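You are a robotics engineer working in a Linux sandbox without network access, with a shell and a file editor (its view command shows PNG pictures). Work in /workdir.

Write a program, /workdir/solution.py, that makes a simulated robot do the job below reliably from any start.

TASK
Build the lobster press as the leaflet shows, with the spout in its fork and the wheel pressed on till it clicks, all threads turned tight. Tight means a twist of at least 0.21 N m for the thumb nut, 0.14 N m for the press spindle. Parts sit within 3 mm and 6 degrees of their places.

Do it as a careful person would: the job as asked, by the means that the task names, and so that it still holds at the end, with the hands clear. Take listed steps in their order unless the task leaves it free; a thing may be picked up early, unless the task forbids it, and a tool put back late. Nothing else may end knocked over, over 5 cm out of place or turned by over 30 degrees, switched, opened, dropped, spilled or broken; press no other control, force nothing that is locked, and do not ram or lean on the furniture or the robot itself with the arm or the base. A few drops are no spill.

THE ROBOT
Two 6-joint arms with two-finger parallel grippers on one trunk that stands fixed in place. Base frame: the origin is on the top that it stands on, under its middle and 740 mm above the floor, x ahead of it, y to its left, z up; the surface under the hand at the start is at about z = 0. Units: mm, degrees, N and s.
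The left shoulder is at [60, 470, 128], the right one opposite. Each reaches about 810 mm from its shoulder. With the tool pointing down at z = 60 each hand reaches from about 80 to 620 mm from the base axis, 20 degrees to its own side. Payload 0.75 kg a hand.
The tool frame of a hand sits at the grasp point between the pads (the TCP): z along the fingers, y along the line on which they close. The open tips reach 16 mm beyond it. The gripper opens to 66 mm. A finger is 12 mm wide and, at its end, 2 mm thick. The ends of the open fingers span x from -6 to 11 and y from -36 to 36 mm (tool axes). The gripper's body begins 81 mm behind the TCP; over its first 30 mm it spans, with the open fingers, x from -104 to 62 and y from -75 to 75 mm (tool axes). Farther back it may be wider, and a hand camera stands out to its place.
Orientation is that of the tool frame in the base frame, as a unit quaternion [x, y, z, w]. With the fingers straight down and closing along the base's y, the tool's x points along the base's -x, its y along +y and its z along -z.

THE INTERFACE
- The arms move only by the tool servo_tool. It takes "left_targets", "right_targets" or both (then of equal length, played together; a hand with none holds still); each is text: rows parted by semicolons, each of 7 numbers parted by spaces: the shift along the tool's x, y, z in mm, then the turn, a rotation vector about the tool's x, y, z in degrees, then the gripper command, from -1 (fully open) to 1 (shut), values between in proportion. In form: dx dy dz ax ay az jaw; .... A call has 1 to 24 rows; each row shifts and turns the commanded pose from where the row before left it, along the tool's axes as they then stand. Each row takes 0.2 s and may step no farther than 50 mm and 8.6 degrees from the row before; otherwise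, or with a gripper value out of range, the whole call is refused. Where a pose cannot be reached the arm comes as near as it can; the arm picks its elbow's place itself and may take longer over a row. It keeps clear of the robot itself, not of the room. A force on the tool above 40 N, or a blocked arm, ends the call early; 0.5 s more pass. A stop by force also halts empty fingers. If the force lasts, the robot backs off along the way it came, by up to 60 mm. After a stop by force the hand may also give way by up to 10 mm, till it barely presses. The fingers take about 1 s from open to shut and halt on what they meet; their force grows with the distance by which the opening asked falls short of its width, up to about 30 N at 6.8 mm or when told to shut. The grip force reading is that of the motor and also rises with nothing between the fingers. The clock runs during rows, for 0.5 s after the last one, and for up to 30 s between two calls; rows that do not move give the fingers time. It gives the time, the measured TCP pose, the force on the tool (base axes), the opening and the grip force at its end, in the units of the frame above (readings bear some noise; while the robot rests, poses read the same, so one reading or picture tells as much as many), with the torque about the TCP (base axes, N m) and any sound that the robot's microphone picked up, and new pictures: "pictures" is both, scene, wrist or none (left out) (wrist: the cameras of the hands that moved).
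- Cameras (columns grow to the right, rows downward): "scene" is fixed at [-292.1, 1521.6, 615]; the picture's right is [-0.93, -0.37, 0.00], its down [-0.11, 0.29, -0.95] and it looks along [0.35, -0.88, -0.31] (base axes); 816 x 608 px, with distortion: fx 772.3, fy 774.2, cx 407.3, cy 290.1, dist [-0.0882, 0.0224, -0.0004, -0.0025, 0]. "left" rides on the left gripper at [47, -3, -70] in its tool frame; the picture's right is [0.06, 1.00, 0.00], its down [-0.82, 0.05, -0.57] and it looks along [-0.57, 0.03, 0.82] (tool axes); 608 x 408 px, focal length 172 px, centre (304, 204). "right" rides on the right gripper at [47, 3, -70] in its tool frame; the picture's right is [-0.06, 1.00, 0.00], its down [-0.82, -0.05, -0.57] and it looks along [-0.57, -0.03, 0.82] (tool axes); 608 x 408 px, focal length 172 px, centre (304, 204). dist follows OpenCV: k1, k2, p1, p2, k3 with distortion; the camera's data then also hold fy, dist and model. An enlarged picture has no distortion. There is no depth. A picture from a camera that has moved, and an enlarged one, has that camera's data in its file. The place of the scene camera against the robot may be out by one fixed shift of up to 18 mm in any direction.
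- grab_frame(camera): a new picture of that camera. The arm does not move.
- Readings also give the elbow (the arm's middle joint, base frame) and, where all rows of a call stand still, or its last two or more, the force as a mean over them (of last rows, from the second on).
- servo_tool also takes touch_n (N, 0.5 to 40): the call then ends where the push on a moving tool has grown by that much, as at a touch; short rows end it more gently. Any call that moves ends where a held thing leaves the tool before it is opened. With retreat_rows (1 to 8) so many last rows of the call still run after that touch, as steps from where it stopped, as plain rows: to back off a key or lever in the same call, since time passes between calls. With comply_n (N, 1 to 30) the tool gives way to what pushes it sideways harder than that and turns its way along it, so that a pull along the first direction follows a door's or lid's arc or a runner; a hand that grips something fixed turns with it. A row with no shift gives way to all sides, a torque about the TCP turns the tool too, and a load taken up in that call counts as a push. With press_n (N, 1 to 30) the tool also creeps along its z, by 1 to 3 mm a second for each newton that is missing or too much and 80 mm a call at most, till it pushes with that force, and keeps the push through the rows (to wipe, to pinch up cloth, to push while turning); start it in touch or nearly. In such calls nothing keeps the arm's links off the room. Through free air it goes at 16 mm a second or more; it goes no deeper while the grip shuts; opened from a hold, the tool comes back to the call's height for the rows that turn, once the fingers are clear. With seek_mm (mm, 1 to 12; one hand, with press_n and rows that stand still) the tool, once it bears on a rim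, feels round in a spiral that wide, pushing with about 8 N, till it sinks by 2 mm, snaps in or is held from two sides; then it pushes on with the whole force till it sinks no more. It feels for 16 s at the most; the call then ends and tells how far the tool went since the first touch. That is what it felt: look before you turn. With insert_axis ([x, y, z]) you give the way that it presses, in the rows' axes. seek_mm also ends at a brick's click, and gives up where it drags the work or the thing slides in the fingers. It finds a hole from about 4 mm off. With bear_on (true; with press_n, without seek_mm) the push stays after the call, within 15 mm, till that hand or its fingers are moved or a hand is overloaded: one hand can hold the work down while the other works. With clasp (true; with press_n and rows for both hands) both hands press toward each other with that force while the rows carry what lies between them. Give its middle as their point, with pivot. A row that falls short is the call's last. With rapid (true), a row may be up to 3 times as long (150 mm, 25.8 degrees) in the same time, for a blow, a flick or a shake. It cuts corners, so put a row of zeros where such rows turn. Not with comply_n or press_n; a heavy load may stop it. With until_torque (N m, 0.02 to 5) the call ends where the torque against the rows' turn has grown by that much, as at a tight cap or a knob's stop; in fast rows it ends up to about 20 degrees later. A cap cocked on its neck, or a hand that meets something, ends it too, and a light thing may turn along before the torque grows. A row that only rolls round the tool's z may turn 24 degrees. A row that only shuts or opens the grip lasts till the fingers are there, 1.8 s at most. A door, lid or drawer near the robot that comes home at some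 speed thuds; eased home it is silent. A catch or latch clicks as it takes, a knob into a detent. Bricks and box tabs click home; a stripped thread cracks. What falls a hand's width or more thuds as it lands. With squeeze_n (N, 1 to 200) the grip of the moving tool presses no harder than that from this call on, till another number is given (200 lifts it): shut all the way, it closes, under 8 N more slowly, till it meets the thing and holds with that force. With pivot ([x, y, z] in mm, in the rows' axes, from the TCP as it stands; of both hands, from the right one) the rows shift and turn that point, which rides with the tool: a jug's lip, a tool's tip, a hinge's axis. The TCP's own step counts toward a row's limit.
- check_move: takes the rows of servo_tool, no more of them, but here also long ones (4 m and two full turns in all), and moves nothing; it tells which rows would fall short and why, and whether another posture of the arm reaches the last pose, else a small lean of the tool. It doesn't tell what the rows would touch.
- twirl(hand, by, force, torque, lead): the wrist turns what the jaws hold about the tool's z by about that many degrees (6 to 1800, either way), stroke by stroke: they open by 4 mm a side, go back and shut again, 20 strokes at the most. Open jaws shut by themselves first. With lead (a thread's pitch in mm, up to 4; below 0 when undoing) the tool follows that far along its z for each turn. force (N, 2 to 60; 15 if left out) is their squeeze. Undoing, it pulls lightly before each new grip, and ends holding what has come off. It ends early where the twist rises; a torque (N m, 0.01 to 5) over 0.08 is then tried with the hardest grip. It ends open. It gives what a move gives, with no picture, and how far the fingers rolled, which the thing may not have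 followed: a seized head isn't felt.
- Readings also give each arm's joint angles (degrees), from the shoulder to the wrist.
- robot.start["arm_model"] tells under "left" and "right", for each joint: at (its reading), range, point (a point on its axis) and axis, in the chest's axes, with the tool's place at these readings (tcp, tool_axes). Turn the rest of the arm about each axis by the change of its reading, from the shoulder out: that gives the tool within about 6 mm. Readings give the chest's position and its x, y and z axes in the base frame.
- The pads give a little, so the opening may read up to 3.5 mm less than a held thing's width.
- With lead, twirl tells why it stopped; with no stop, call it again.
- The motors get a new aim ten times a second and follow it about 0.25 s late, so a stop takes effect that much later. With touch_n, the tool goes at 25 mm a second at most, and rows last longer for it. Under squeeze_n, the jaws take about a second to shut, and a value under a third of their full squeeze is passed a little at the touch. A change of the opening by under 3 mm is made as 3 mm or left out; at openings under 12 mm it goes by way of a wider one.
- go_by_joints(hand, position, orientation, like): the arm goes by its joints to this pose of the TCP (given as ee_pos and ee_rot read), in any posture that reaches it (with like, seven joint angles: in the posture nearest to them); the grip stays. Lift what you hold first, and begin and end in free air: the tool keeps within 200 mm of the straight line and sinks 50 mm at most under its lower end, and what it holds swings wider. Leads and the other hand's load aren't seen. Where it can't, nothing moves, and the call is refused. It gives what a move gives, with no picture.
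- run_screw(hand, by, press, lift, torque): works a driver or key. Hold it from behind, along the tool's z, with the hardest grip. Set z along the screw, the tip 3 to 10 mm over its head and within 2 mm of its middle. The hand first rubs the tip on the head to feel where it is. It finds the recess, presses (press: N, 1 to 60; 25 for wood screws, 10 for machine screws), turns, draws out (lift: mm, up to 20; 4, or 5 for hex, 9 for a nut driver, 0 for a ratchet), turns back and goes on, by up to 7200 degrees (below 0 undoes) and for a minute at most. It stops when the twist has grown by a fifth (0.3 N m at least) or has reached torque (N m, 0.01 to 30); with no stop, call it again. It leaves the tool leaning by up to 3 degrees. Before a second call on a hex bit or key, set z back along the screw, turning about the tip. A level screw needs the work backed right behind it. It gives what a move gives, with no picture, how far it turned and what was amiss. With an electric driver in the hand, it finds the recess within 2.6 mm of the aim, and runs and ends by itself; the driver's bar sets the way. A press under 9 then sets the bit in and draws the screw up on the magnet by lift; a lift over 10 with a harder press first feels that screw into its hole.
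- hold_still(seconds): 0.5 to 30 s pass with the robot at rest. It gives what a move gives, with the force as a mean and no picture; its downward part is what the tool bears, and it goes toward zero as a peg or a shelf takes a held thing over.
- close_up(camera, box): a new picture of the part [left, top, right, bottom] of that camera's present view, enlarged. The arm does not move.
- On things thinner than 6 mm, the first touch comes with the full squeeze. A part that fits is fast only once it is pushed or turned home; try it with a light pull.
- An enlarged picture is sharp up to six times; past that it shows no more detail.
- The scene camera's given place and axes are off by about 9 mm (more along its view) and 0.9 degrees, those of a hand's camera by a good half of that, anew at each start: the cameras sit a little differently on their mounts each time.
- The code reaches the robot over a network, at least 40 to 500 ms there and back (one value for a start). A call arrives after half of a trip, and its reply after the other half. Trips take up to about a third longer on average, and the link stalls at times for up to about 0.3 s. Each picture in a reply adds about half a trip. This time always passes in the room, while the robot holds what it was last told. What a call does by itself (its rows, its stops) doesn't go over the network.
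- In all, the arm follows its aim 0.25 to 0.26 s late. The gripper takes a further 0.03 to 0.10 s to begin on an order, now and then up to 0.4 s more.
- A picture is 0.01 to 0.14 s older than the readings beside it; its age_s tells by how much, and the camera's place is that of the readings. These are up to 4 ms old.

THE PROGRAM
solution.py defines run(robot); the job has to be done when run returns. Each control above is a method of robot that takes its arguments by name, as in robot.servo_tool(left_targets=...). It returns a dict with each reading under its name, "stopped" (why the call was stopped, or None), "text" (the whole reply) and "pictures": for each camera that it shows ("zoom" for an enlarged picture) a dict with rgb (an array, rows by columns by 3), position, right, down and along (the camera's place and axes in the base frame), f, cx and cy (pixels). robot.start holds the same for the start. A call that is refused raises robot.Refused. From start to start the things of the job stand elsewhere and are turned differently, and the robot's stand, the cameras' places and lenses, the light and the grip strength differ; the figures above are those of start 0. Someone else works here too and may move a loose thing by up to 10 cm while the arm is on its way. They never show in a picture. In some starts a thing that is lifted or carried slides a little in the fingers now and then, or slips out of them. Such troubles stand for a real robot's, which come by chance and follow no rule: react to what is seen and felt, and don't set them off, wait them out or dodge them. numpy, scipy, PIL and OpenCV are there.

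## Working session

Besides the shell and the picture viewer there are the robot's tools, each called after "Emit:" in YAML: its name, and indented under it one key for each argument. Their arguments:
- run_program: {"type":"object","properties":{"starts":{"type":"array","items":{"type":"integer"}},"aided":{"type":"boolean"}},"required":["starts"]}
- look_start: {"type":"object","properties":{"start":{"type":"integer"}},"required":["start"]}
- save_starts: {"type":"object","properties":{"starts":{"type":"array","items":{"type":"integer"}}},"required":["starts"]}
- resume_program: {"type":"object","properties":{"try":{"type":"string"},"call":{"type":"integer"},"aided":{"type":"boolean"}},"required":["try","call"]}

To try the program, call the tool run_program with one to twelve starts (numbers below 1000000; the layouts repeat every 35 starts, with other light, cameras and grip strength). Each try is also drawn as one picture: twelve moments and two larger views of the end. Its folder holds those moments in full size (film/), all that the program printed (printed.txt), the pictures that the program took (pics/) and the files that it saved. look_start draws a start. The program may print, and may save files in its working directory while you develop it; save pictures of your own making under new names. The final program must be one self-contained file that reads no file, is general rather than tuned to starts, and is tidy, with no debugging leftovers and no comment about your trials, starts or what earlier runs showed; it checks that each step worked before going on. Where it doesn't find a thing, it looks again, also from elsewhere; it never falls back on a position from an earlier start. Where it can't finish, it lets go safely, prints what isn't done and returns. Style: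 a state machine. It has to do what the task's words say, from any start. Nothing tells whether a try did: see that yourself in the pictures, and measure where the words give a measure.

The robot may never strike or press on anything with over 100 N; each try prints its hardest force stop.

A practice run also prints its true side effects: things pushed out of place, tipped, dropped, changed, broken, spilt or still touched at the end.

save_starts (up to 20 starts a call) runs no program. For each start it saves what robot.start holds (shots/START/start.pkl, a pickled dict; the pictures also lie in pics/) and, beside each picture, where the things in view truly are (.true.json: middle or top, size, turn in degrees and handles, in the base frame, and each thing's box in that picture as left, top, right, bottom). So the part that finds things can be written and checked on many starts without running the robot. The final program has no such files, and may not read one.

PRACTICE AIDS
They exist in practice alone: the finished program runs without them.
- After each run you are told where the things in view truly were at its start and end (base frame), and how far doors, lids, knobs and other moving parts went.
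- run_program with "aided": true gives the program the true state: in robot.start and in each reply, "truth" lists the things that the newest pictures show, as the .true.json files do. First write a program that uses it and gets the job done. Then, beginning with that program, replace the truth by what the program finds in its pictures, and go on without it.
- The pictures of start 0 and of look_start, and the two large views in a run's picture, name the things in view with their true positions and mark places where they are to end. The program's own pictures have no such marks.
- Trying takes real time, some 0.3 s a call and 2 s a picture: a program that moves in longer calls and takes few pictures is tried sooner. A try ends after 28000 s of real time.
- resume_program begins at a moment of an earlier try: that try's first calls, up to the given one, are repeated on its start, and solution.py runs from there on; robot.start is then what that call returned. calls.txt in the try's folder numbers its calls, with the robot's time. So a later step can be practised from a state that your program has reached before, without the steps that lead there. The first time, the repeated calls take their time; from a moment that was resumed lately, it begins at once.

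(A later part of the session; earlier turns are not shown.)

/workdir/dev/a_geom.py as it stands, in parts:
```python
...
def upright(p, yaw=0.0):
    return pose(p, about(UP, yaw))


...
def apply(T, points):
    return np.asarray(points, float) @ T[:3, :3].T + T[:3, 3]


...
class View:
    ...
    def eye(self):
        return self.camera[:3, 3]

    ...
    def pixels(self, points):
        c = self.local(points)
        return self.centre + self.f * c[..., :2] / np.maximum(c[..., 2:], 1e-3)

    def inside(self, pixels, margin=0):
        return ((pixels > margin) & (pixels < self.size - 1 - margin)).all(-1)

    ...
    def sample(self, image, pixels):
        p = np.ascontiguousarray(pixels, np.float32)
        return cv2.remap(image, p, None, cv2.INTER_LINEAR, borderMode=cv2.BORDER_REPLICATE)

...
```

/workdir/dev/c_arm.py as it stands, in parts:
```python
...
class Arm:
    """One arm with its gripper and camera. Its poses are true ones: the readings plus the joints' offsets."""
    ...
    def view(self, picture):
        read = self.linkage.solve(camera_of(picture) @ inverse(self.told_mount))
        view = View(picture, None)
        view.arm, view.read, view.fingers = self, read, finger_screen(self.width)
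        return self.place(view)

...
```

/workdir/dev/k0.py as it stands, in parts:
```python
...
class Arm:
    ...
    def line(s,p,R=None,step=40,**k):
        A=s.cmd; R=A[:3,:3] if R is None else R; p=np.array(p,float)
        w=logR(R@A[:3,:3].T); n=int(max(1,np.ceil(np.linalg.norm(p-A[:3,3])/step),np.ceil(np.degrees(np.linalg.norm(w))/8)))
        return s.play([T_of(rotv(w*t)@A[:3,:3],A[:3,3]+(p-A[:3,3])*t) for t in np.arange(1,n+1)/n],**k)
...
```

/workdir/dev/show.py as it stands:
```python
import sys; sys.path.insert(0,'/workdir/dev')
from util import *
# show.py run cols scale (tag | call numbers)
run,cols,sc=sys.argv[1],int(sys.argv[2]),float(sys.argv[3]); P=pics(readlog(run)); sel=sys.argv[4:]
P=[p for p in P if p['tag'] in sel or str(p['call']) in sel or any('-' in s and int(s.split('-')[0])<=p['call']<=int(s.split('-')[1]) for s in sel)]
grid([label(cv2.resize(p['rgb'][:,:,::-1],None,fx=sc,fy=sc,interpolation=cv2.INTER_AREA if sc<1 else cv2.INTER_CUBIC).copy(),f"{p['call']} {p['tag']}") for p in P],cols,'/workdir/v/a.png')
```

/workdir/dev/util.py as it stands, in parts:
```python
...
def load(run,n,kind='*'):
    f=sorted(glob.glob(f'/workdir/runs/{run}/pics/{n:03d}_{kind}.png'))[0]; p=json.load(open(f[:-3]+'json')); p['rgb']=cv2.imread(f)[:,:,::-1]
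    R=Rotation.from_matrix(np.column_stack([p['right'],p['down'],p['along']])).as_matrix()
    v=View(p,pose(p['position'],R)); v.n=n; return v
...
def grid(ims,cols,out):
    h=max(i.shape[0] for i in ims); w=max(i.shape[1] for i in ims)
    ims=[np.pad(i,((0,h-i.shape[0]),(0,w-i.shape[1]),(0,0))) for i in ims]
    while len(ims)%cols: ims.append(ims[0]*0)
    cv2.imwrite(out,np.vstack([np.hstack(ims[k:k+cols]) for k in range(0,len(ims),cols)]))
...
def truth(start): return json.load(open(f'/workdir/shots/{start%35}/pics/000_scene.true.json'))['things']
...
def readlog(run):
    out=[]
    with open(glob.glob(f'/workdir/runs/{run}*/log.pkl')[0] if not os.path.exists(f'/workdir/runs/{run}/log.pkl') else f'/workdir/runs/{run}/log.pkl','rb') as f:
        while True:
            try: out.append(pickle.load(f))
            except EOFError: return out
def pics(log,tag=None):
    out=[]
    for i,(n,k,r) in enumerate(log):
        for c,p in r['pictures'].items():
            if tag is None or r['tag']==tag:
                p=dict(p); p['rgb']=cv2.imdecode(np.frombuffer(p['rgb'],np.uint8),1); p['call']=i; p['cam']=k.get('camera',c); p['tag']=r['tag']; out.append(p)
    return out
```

```bash
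cd /workdir; python3 - <<'E'
import sys; sys.path.insert(0,'/workdir/dev')
from util import *
for s in (0,4,7,30,31):
    log=readlog(f'012_start{s}')
    r=log[-1][2]; print(s,r['right_ee_pos'],r['right_joint angles'],r['right_elbow'],r['right_contact_force'])
    print('   prev',[ (x[2]['right_ee_pos'],x[2]['right_joint angles']) for x in log[-4:-1] if 'right_ee_pos' in x[2]][-1])
print(log[-1][2]['text'])
E
ls runs/012_start0/film
```

```text
0 [204.9, -107.5, 257.0] [68.3, -22.0, 0.0, 119.6, -0.3, 33.8, 7.4] [39.0, -523.0, 429.0] [-0.6, -0.6, -0.7]
   prev ([241.3, -53.3, 281.0], [68.8, -2.3, 0.0, 88.8, -5.9, 61.1, 59.3])
4 [196.1, -101.7, 259.8] [68.8, -22.2, 0.0, 120.2, 3.3, 31.7, -1.3] [39.0, -525.1, 428.0] [0.0, -1.4, -2.5]
   prev ([230.0, -47.3, 274.7], [69.4, -2.0, 0.0, 89.4, -3.4, 60.3, 55.1])
7 [214.0, -114.2, 252.7] [66.3, -21.4, 0.0, 118.8, 0.9, 36.5, 7.2] [37.9, -520.1, 429.1] [-1.6, -0.7, -1.9]
   prev ([248.6, -70.6, 270.0], [66.8, -3.9, 0.0, 92.1, -5.2, 60.9, 57.7])
30 [207.3, -114.4, 266.3] [67.3, -22.6, 0.0, 117.6, 0.7, 37.8, 10.7] [36.8, -526.1, 428.2] [-0.7, -1.1, -2.3]
   prev ([236.9, -67.2, 282.6], [67.8, -5.1, 0.0, 91.6, -3.8, 60.9, 56.4])
31 [241.4, -130.5, 253.2] [61.7, -21.3, 0.0, 117.9, 0.4, 38.7, 6.2] [35.0, -517.0, 429.0] [-0.3, -1.6, -2.2]
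   prev ([277.1, -84.2, 276.5], [62.6, -2.4, 0.0, 88.5, -4.9, 65.2, 56.2])
time: 72.5
left_ee_pos: [326.2, 461.9, 280.0]
left_ee_rot: [0.048, 0.999, -0.022, 0.004]
left_contact_force: [1.0, 0.7, 1.2]
left_wrist_torque: [0.01, 0.11, -0.02]
left_gripper_width: 65.9
left_grip_force: 0.1
left_joint angles: [-0.2, -17.0, 0.0, 98.0, 2.6, 98.9, -5.3]
left_elbow: [28.8, 470.0, 432.0]
right_ee_pos: [241.4, -130.5, 253.2]
right_ee_rot: [-0.429, 0.819, 0.215, 0.314]
right_contact_force: [-0.3, -1.6, -2.2]
right_wrist_torque: [0.08, -0.05, 0.02]
right_gripper_width: 65.9
right_grip_force: 0.1
right_joint angles: [61.7, -21.3, 0.0, 117.9, 0.4, 38.7, 6.2]
right_elbow: [35.0, -517.0, 429.0]
right joints allow a turn about the tool's z of: [170.0, -180.0]
the right upper arm leant on something, up to 43 N
chest position: [0.0, -0.2, 128.1]
chest axes: [[1.0, 0.0, 0.0], [0.0, 1.0, 0.0], [0.0, 0.0, 1.0]]
hardest press of base, trunk or arm so far: 43 N
stops so far: 1
stopped in row 8 (right hand): the arm was blocked (upper arm on something outside); the commanded pose is now the measured one
00_0s.png
01_5s.png
02_12s.png
03_17s.png
04_27s.png
05_34s.png
06_39s.png
07_45s.png
08_51s.png
09_57s.png
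10_67s.png
11_71s.png
```

View /workdir/runs/012_start0/film.png

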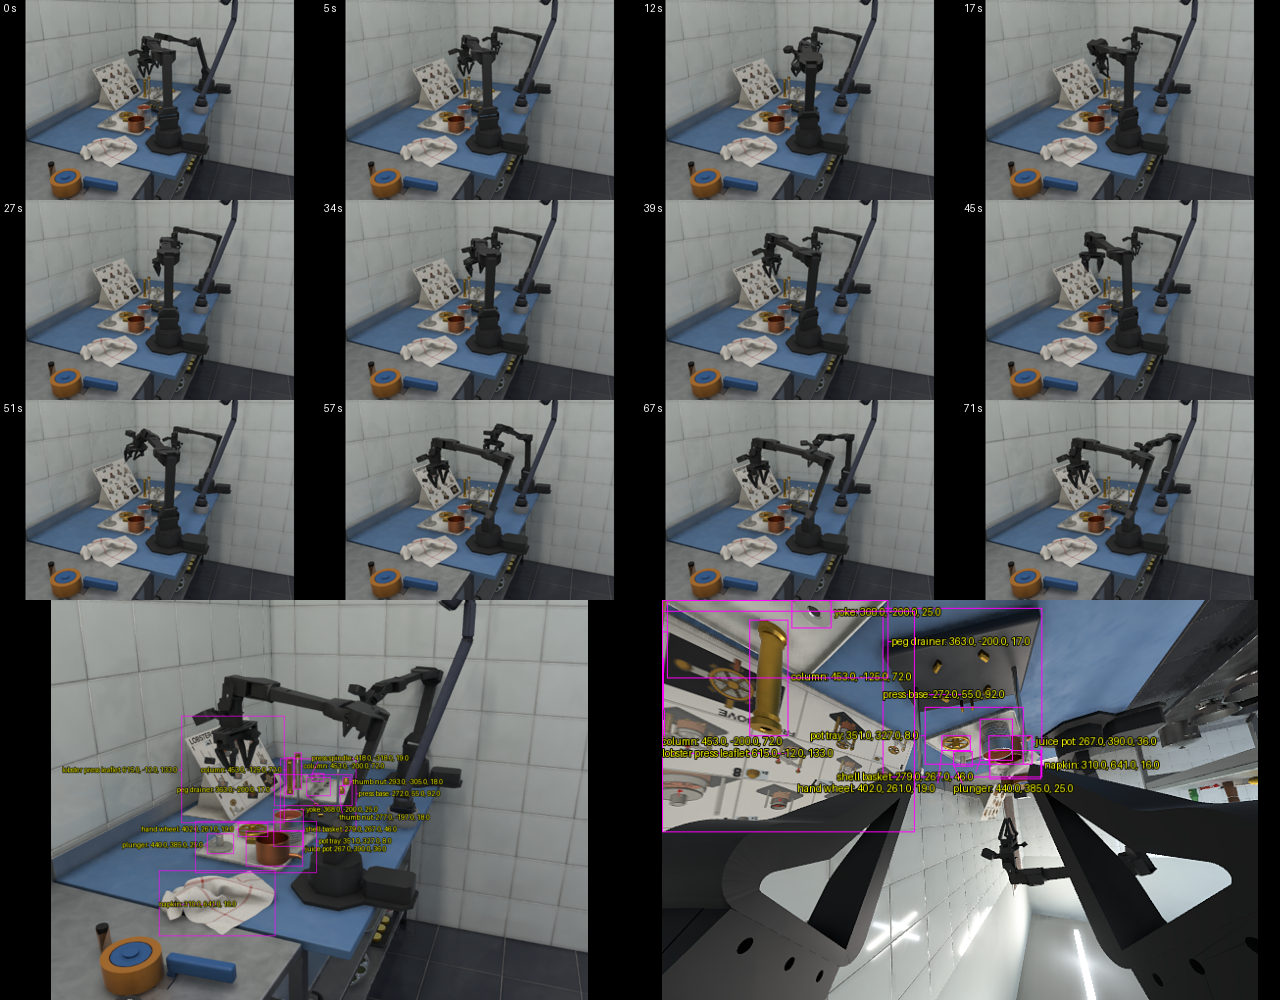

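```bash
cd /workdir; python3 dev/show.py 012_start10 4 0.64 survey side leaflet scene
```

```text
(no output)
```

View /workdir/v/a.png

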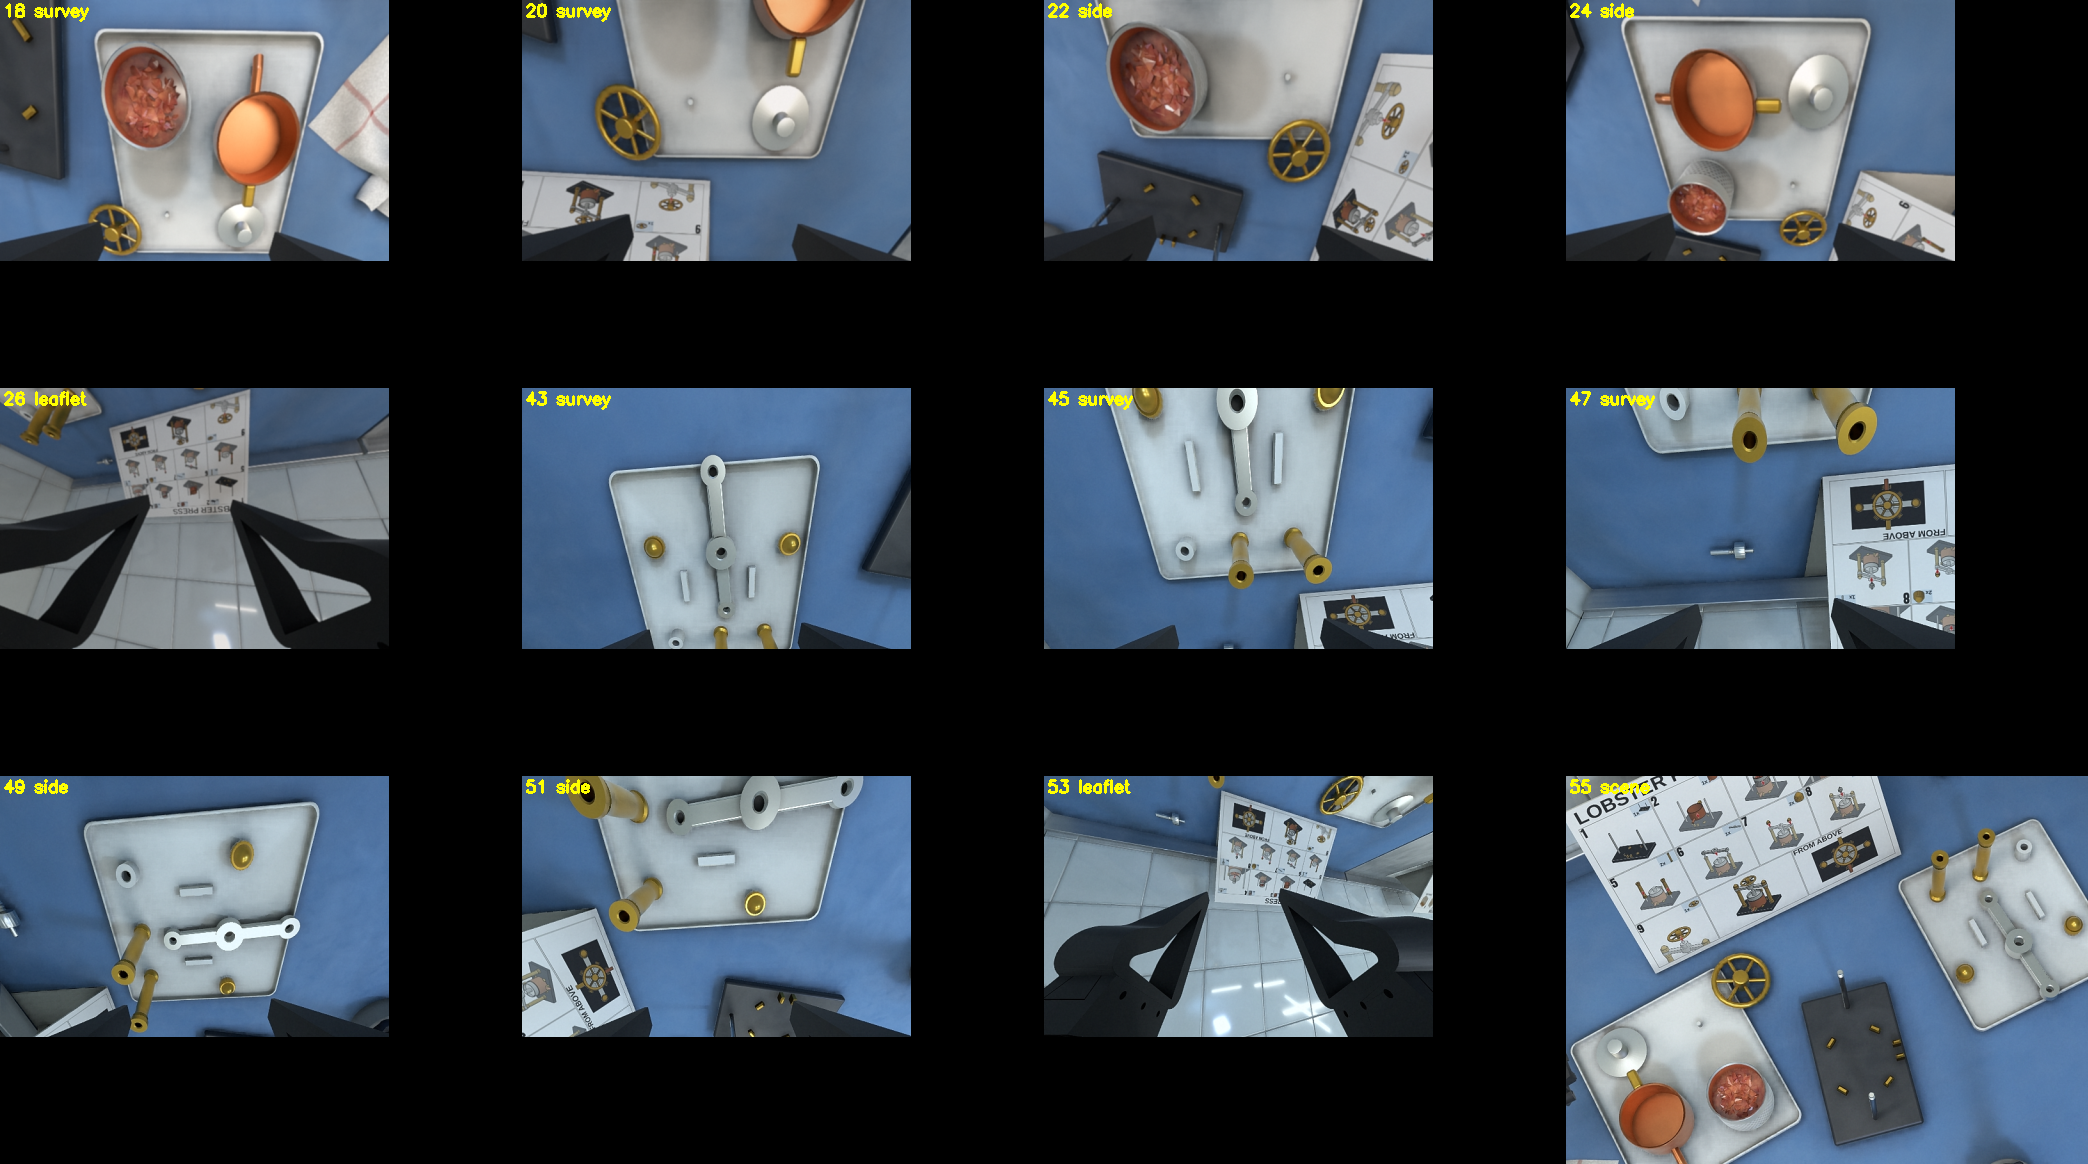

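```bash
cd /workdir; cat >> dev/util.py <<'E'
def survey_views(run,tags=('survey','side','leaflet')):
    log=readlog(run); start=dict(log[0][2]); cal=pickle.load(open(f'/workdir/runs/{run}/cal.pkl','rb'))
    class Rb: pass
    rb=Rb(); rb.start=start; arms={n:Arm(rb,n) for n in ('left','right')}
    for n,a in arms.items(): a.offsets,a.mount=cal[n]
    out=[]
    for p in pics(log):
        if p['tag'] in tags and p['cam'] in arms:
            v=arms[p['cam']].view(p); v.tag=p['tag']; v.call=p['call']; out.append(v)
    return out,cal['base'],arms
def ortho(v,T,z,xr,yr,s=2):
    X,Y=np.meshgrid(np.arange(*xr,1/s),np.arange(yr[1],yr[0],-1/s)); P=apply(T,np.stack([X,Y,0*X+z],-1))
    im=v.sample(v.rgb[:,:,::-1].copy(),v.pixels(P)); im[~v.inside(v.pixels(P))]=0
    for x in range(-1000,1000,50):
        cv2.line(im,(int((x-xr[0])*s),0),(int((x-xr[0])*s),8),(0,0,255)); cv2.line(im,(0,int((yr[1]-x)*s)),(8,int((yr[1]-x)*s)),(0,0,255))
    return im
def tpose(t):
    return upright((*t['centre'][:2],0),t['yaw'])
E
python3 - <<'E'
import sys; sys.path.insert(0,'/workdir/dev')
from util import *
V,B,A=survey_views('012_start14'); T={t['name']:t for t in truth(14)}
D=tpose(T['peg drainer']); P=tpose(T['pot tray'])
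by={v.call:v for v in V}
ims=[ortho(by[45],D,14,(-140,140),(-150,150)),ortho(by[49],D,14,(-140,140),(-150,150)),ortho(by[45],D,34,(-140,140),(-150,150)),ortho(by[20],P,8,(-140,140),(-150,150)),ortho(by[24],P,14,(-140,140),(-150,150)),ortho(by[47],np.eye(4),0,(480,760),(-350,-50))]
grid(ims,3,'v/a.png'); print(T['lobster press leaflet'],T['hand wheel'],B)
E
```

```text
{'name': 'lobster press leaflet', 'centre': [624.0, 67.0, 133.0], 'size': [420.0, 193.0, 265.0], 'yaw': -91.0, 'tilt': 0, 'foot_top_z': [0.0, 265.0], 'box': [372, -29, 650, 264]} {'name': 'hand wheel', 'centre': [440.0, 243.0, 20.0], 'size': [93.0, 93.0, 30.0], 'yaw': 117.0, 'tilt': 3, 'foot_top_z': [2.0, 38.0], 'box': [327, 143, 377, 186]} [[  0.04   1.     0.   289.93]
 [ -1.     0.04   0.    78.9 ]
 [  0.     0.     1.     0.  ]
 [  0.     0.     0.     1.  ]]
```

View /workdir/v/a.png

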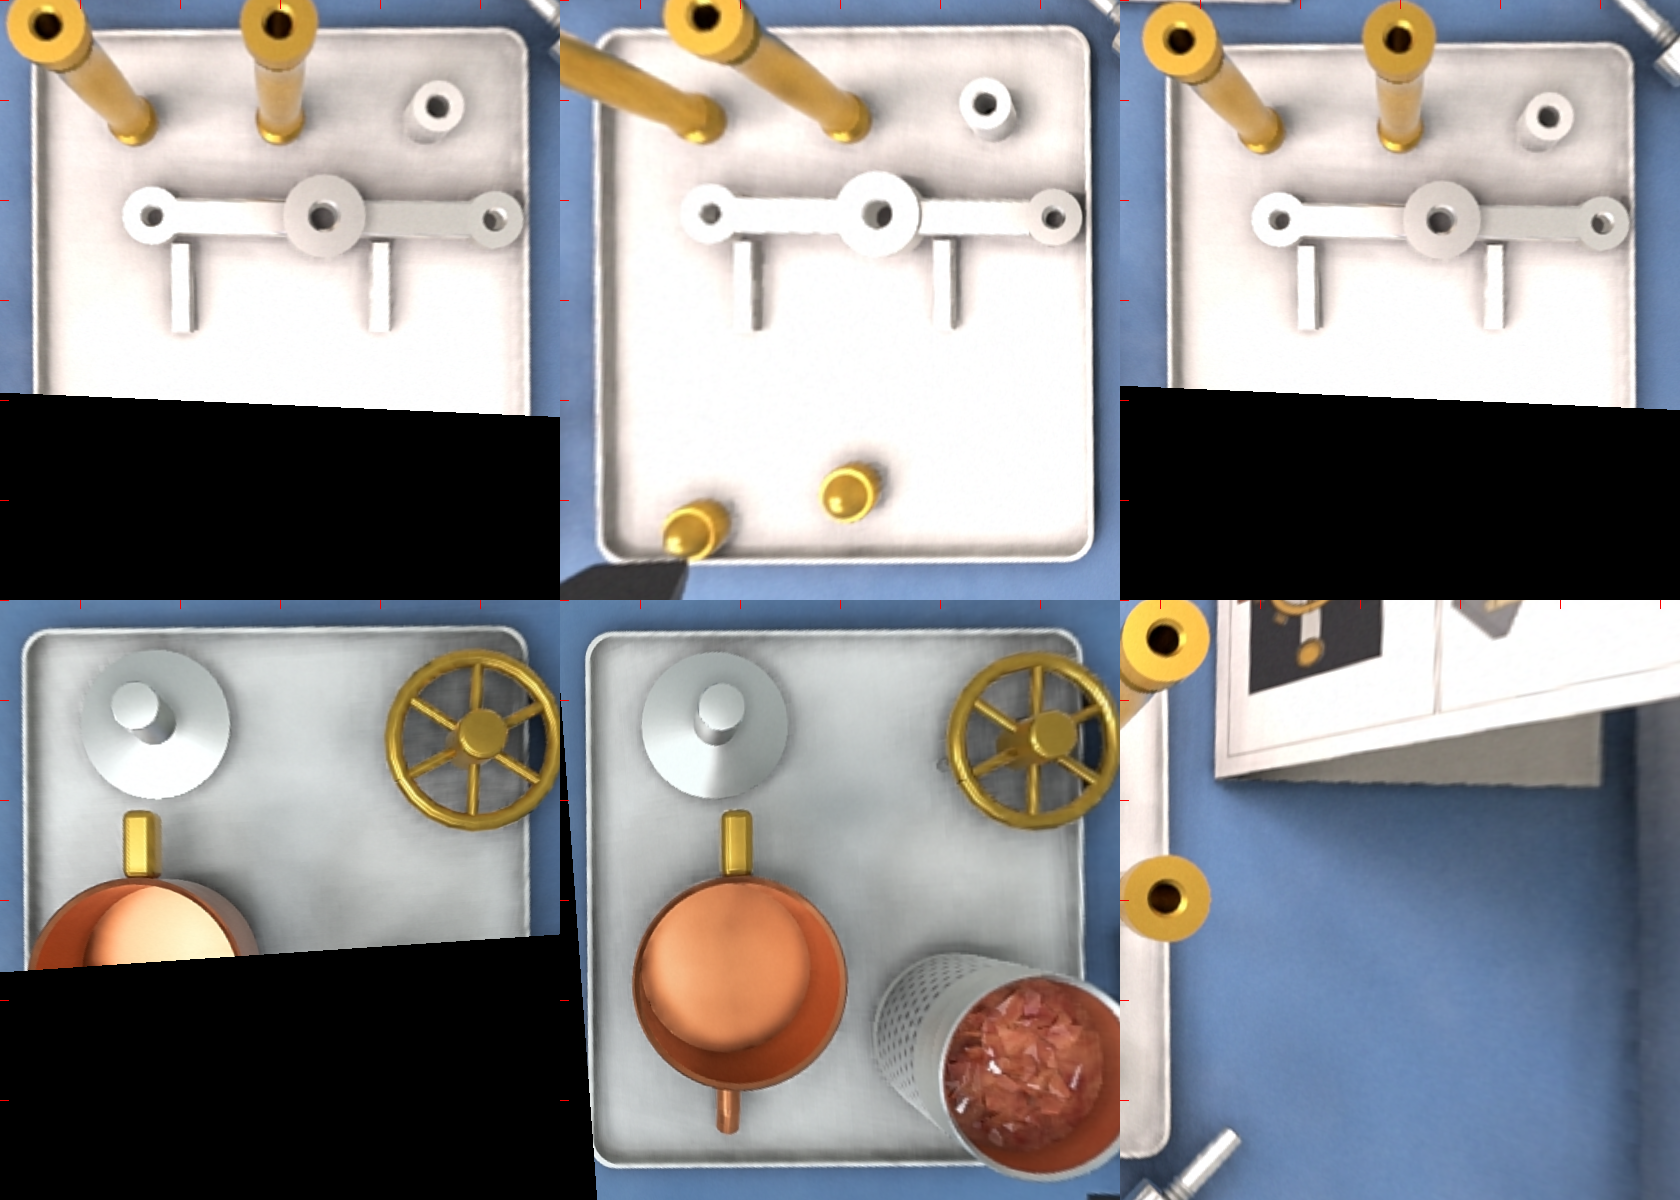

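```bash
cd /workdir; python3 - <<'E'
import sys; sys.path.insert(0,'/workdir/dev')
from util import *
V,B,A=survey_views('012_start14'); T={t['name']:t for t in truth(14)}
by={v.call:v for v in V}; Lf=tpose(T['lobster press leaflet'])
ims=[]
for c in (26,53):
    v=by[c]; im=cv2.resize(v.rgb[:,:,::-1],None,fx=1.6,fy=1.6,interpolation=cv2.INTER_CUBIC).copy()
    def ln(a,b,col):
        p=(v.pixels(np.array([a,b]))+.5)*1.6; cv2.line(im,tuple(p[0].astype(int)),tuple(p[1].astype(int)),col,1,cv2.LINE_AA)
    for top,col in ((35,(0,0,255)),):
        q=apply(Lf,[(-210,-96.5,0),(210,-96.5,0),(210,top,265),(-210,top,265)])
        for i in range(4): ln(q[i],q[(i+1)%4],col)
    for z in (0,50,100): ln((737,-500,z),(737,600,z),(0,255,0))
    for z in (0,100): ln((200,-600,z),(737,-600,z),(0,255,255))
    ims.append(im)
grid(ims,2,'v/a.png')
E
```

```text
(no output)
```

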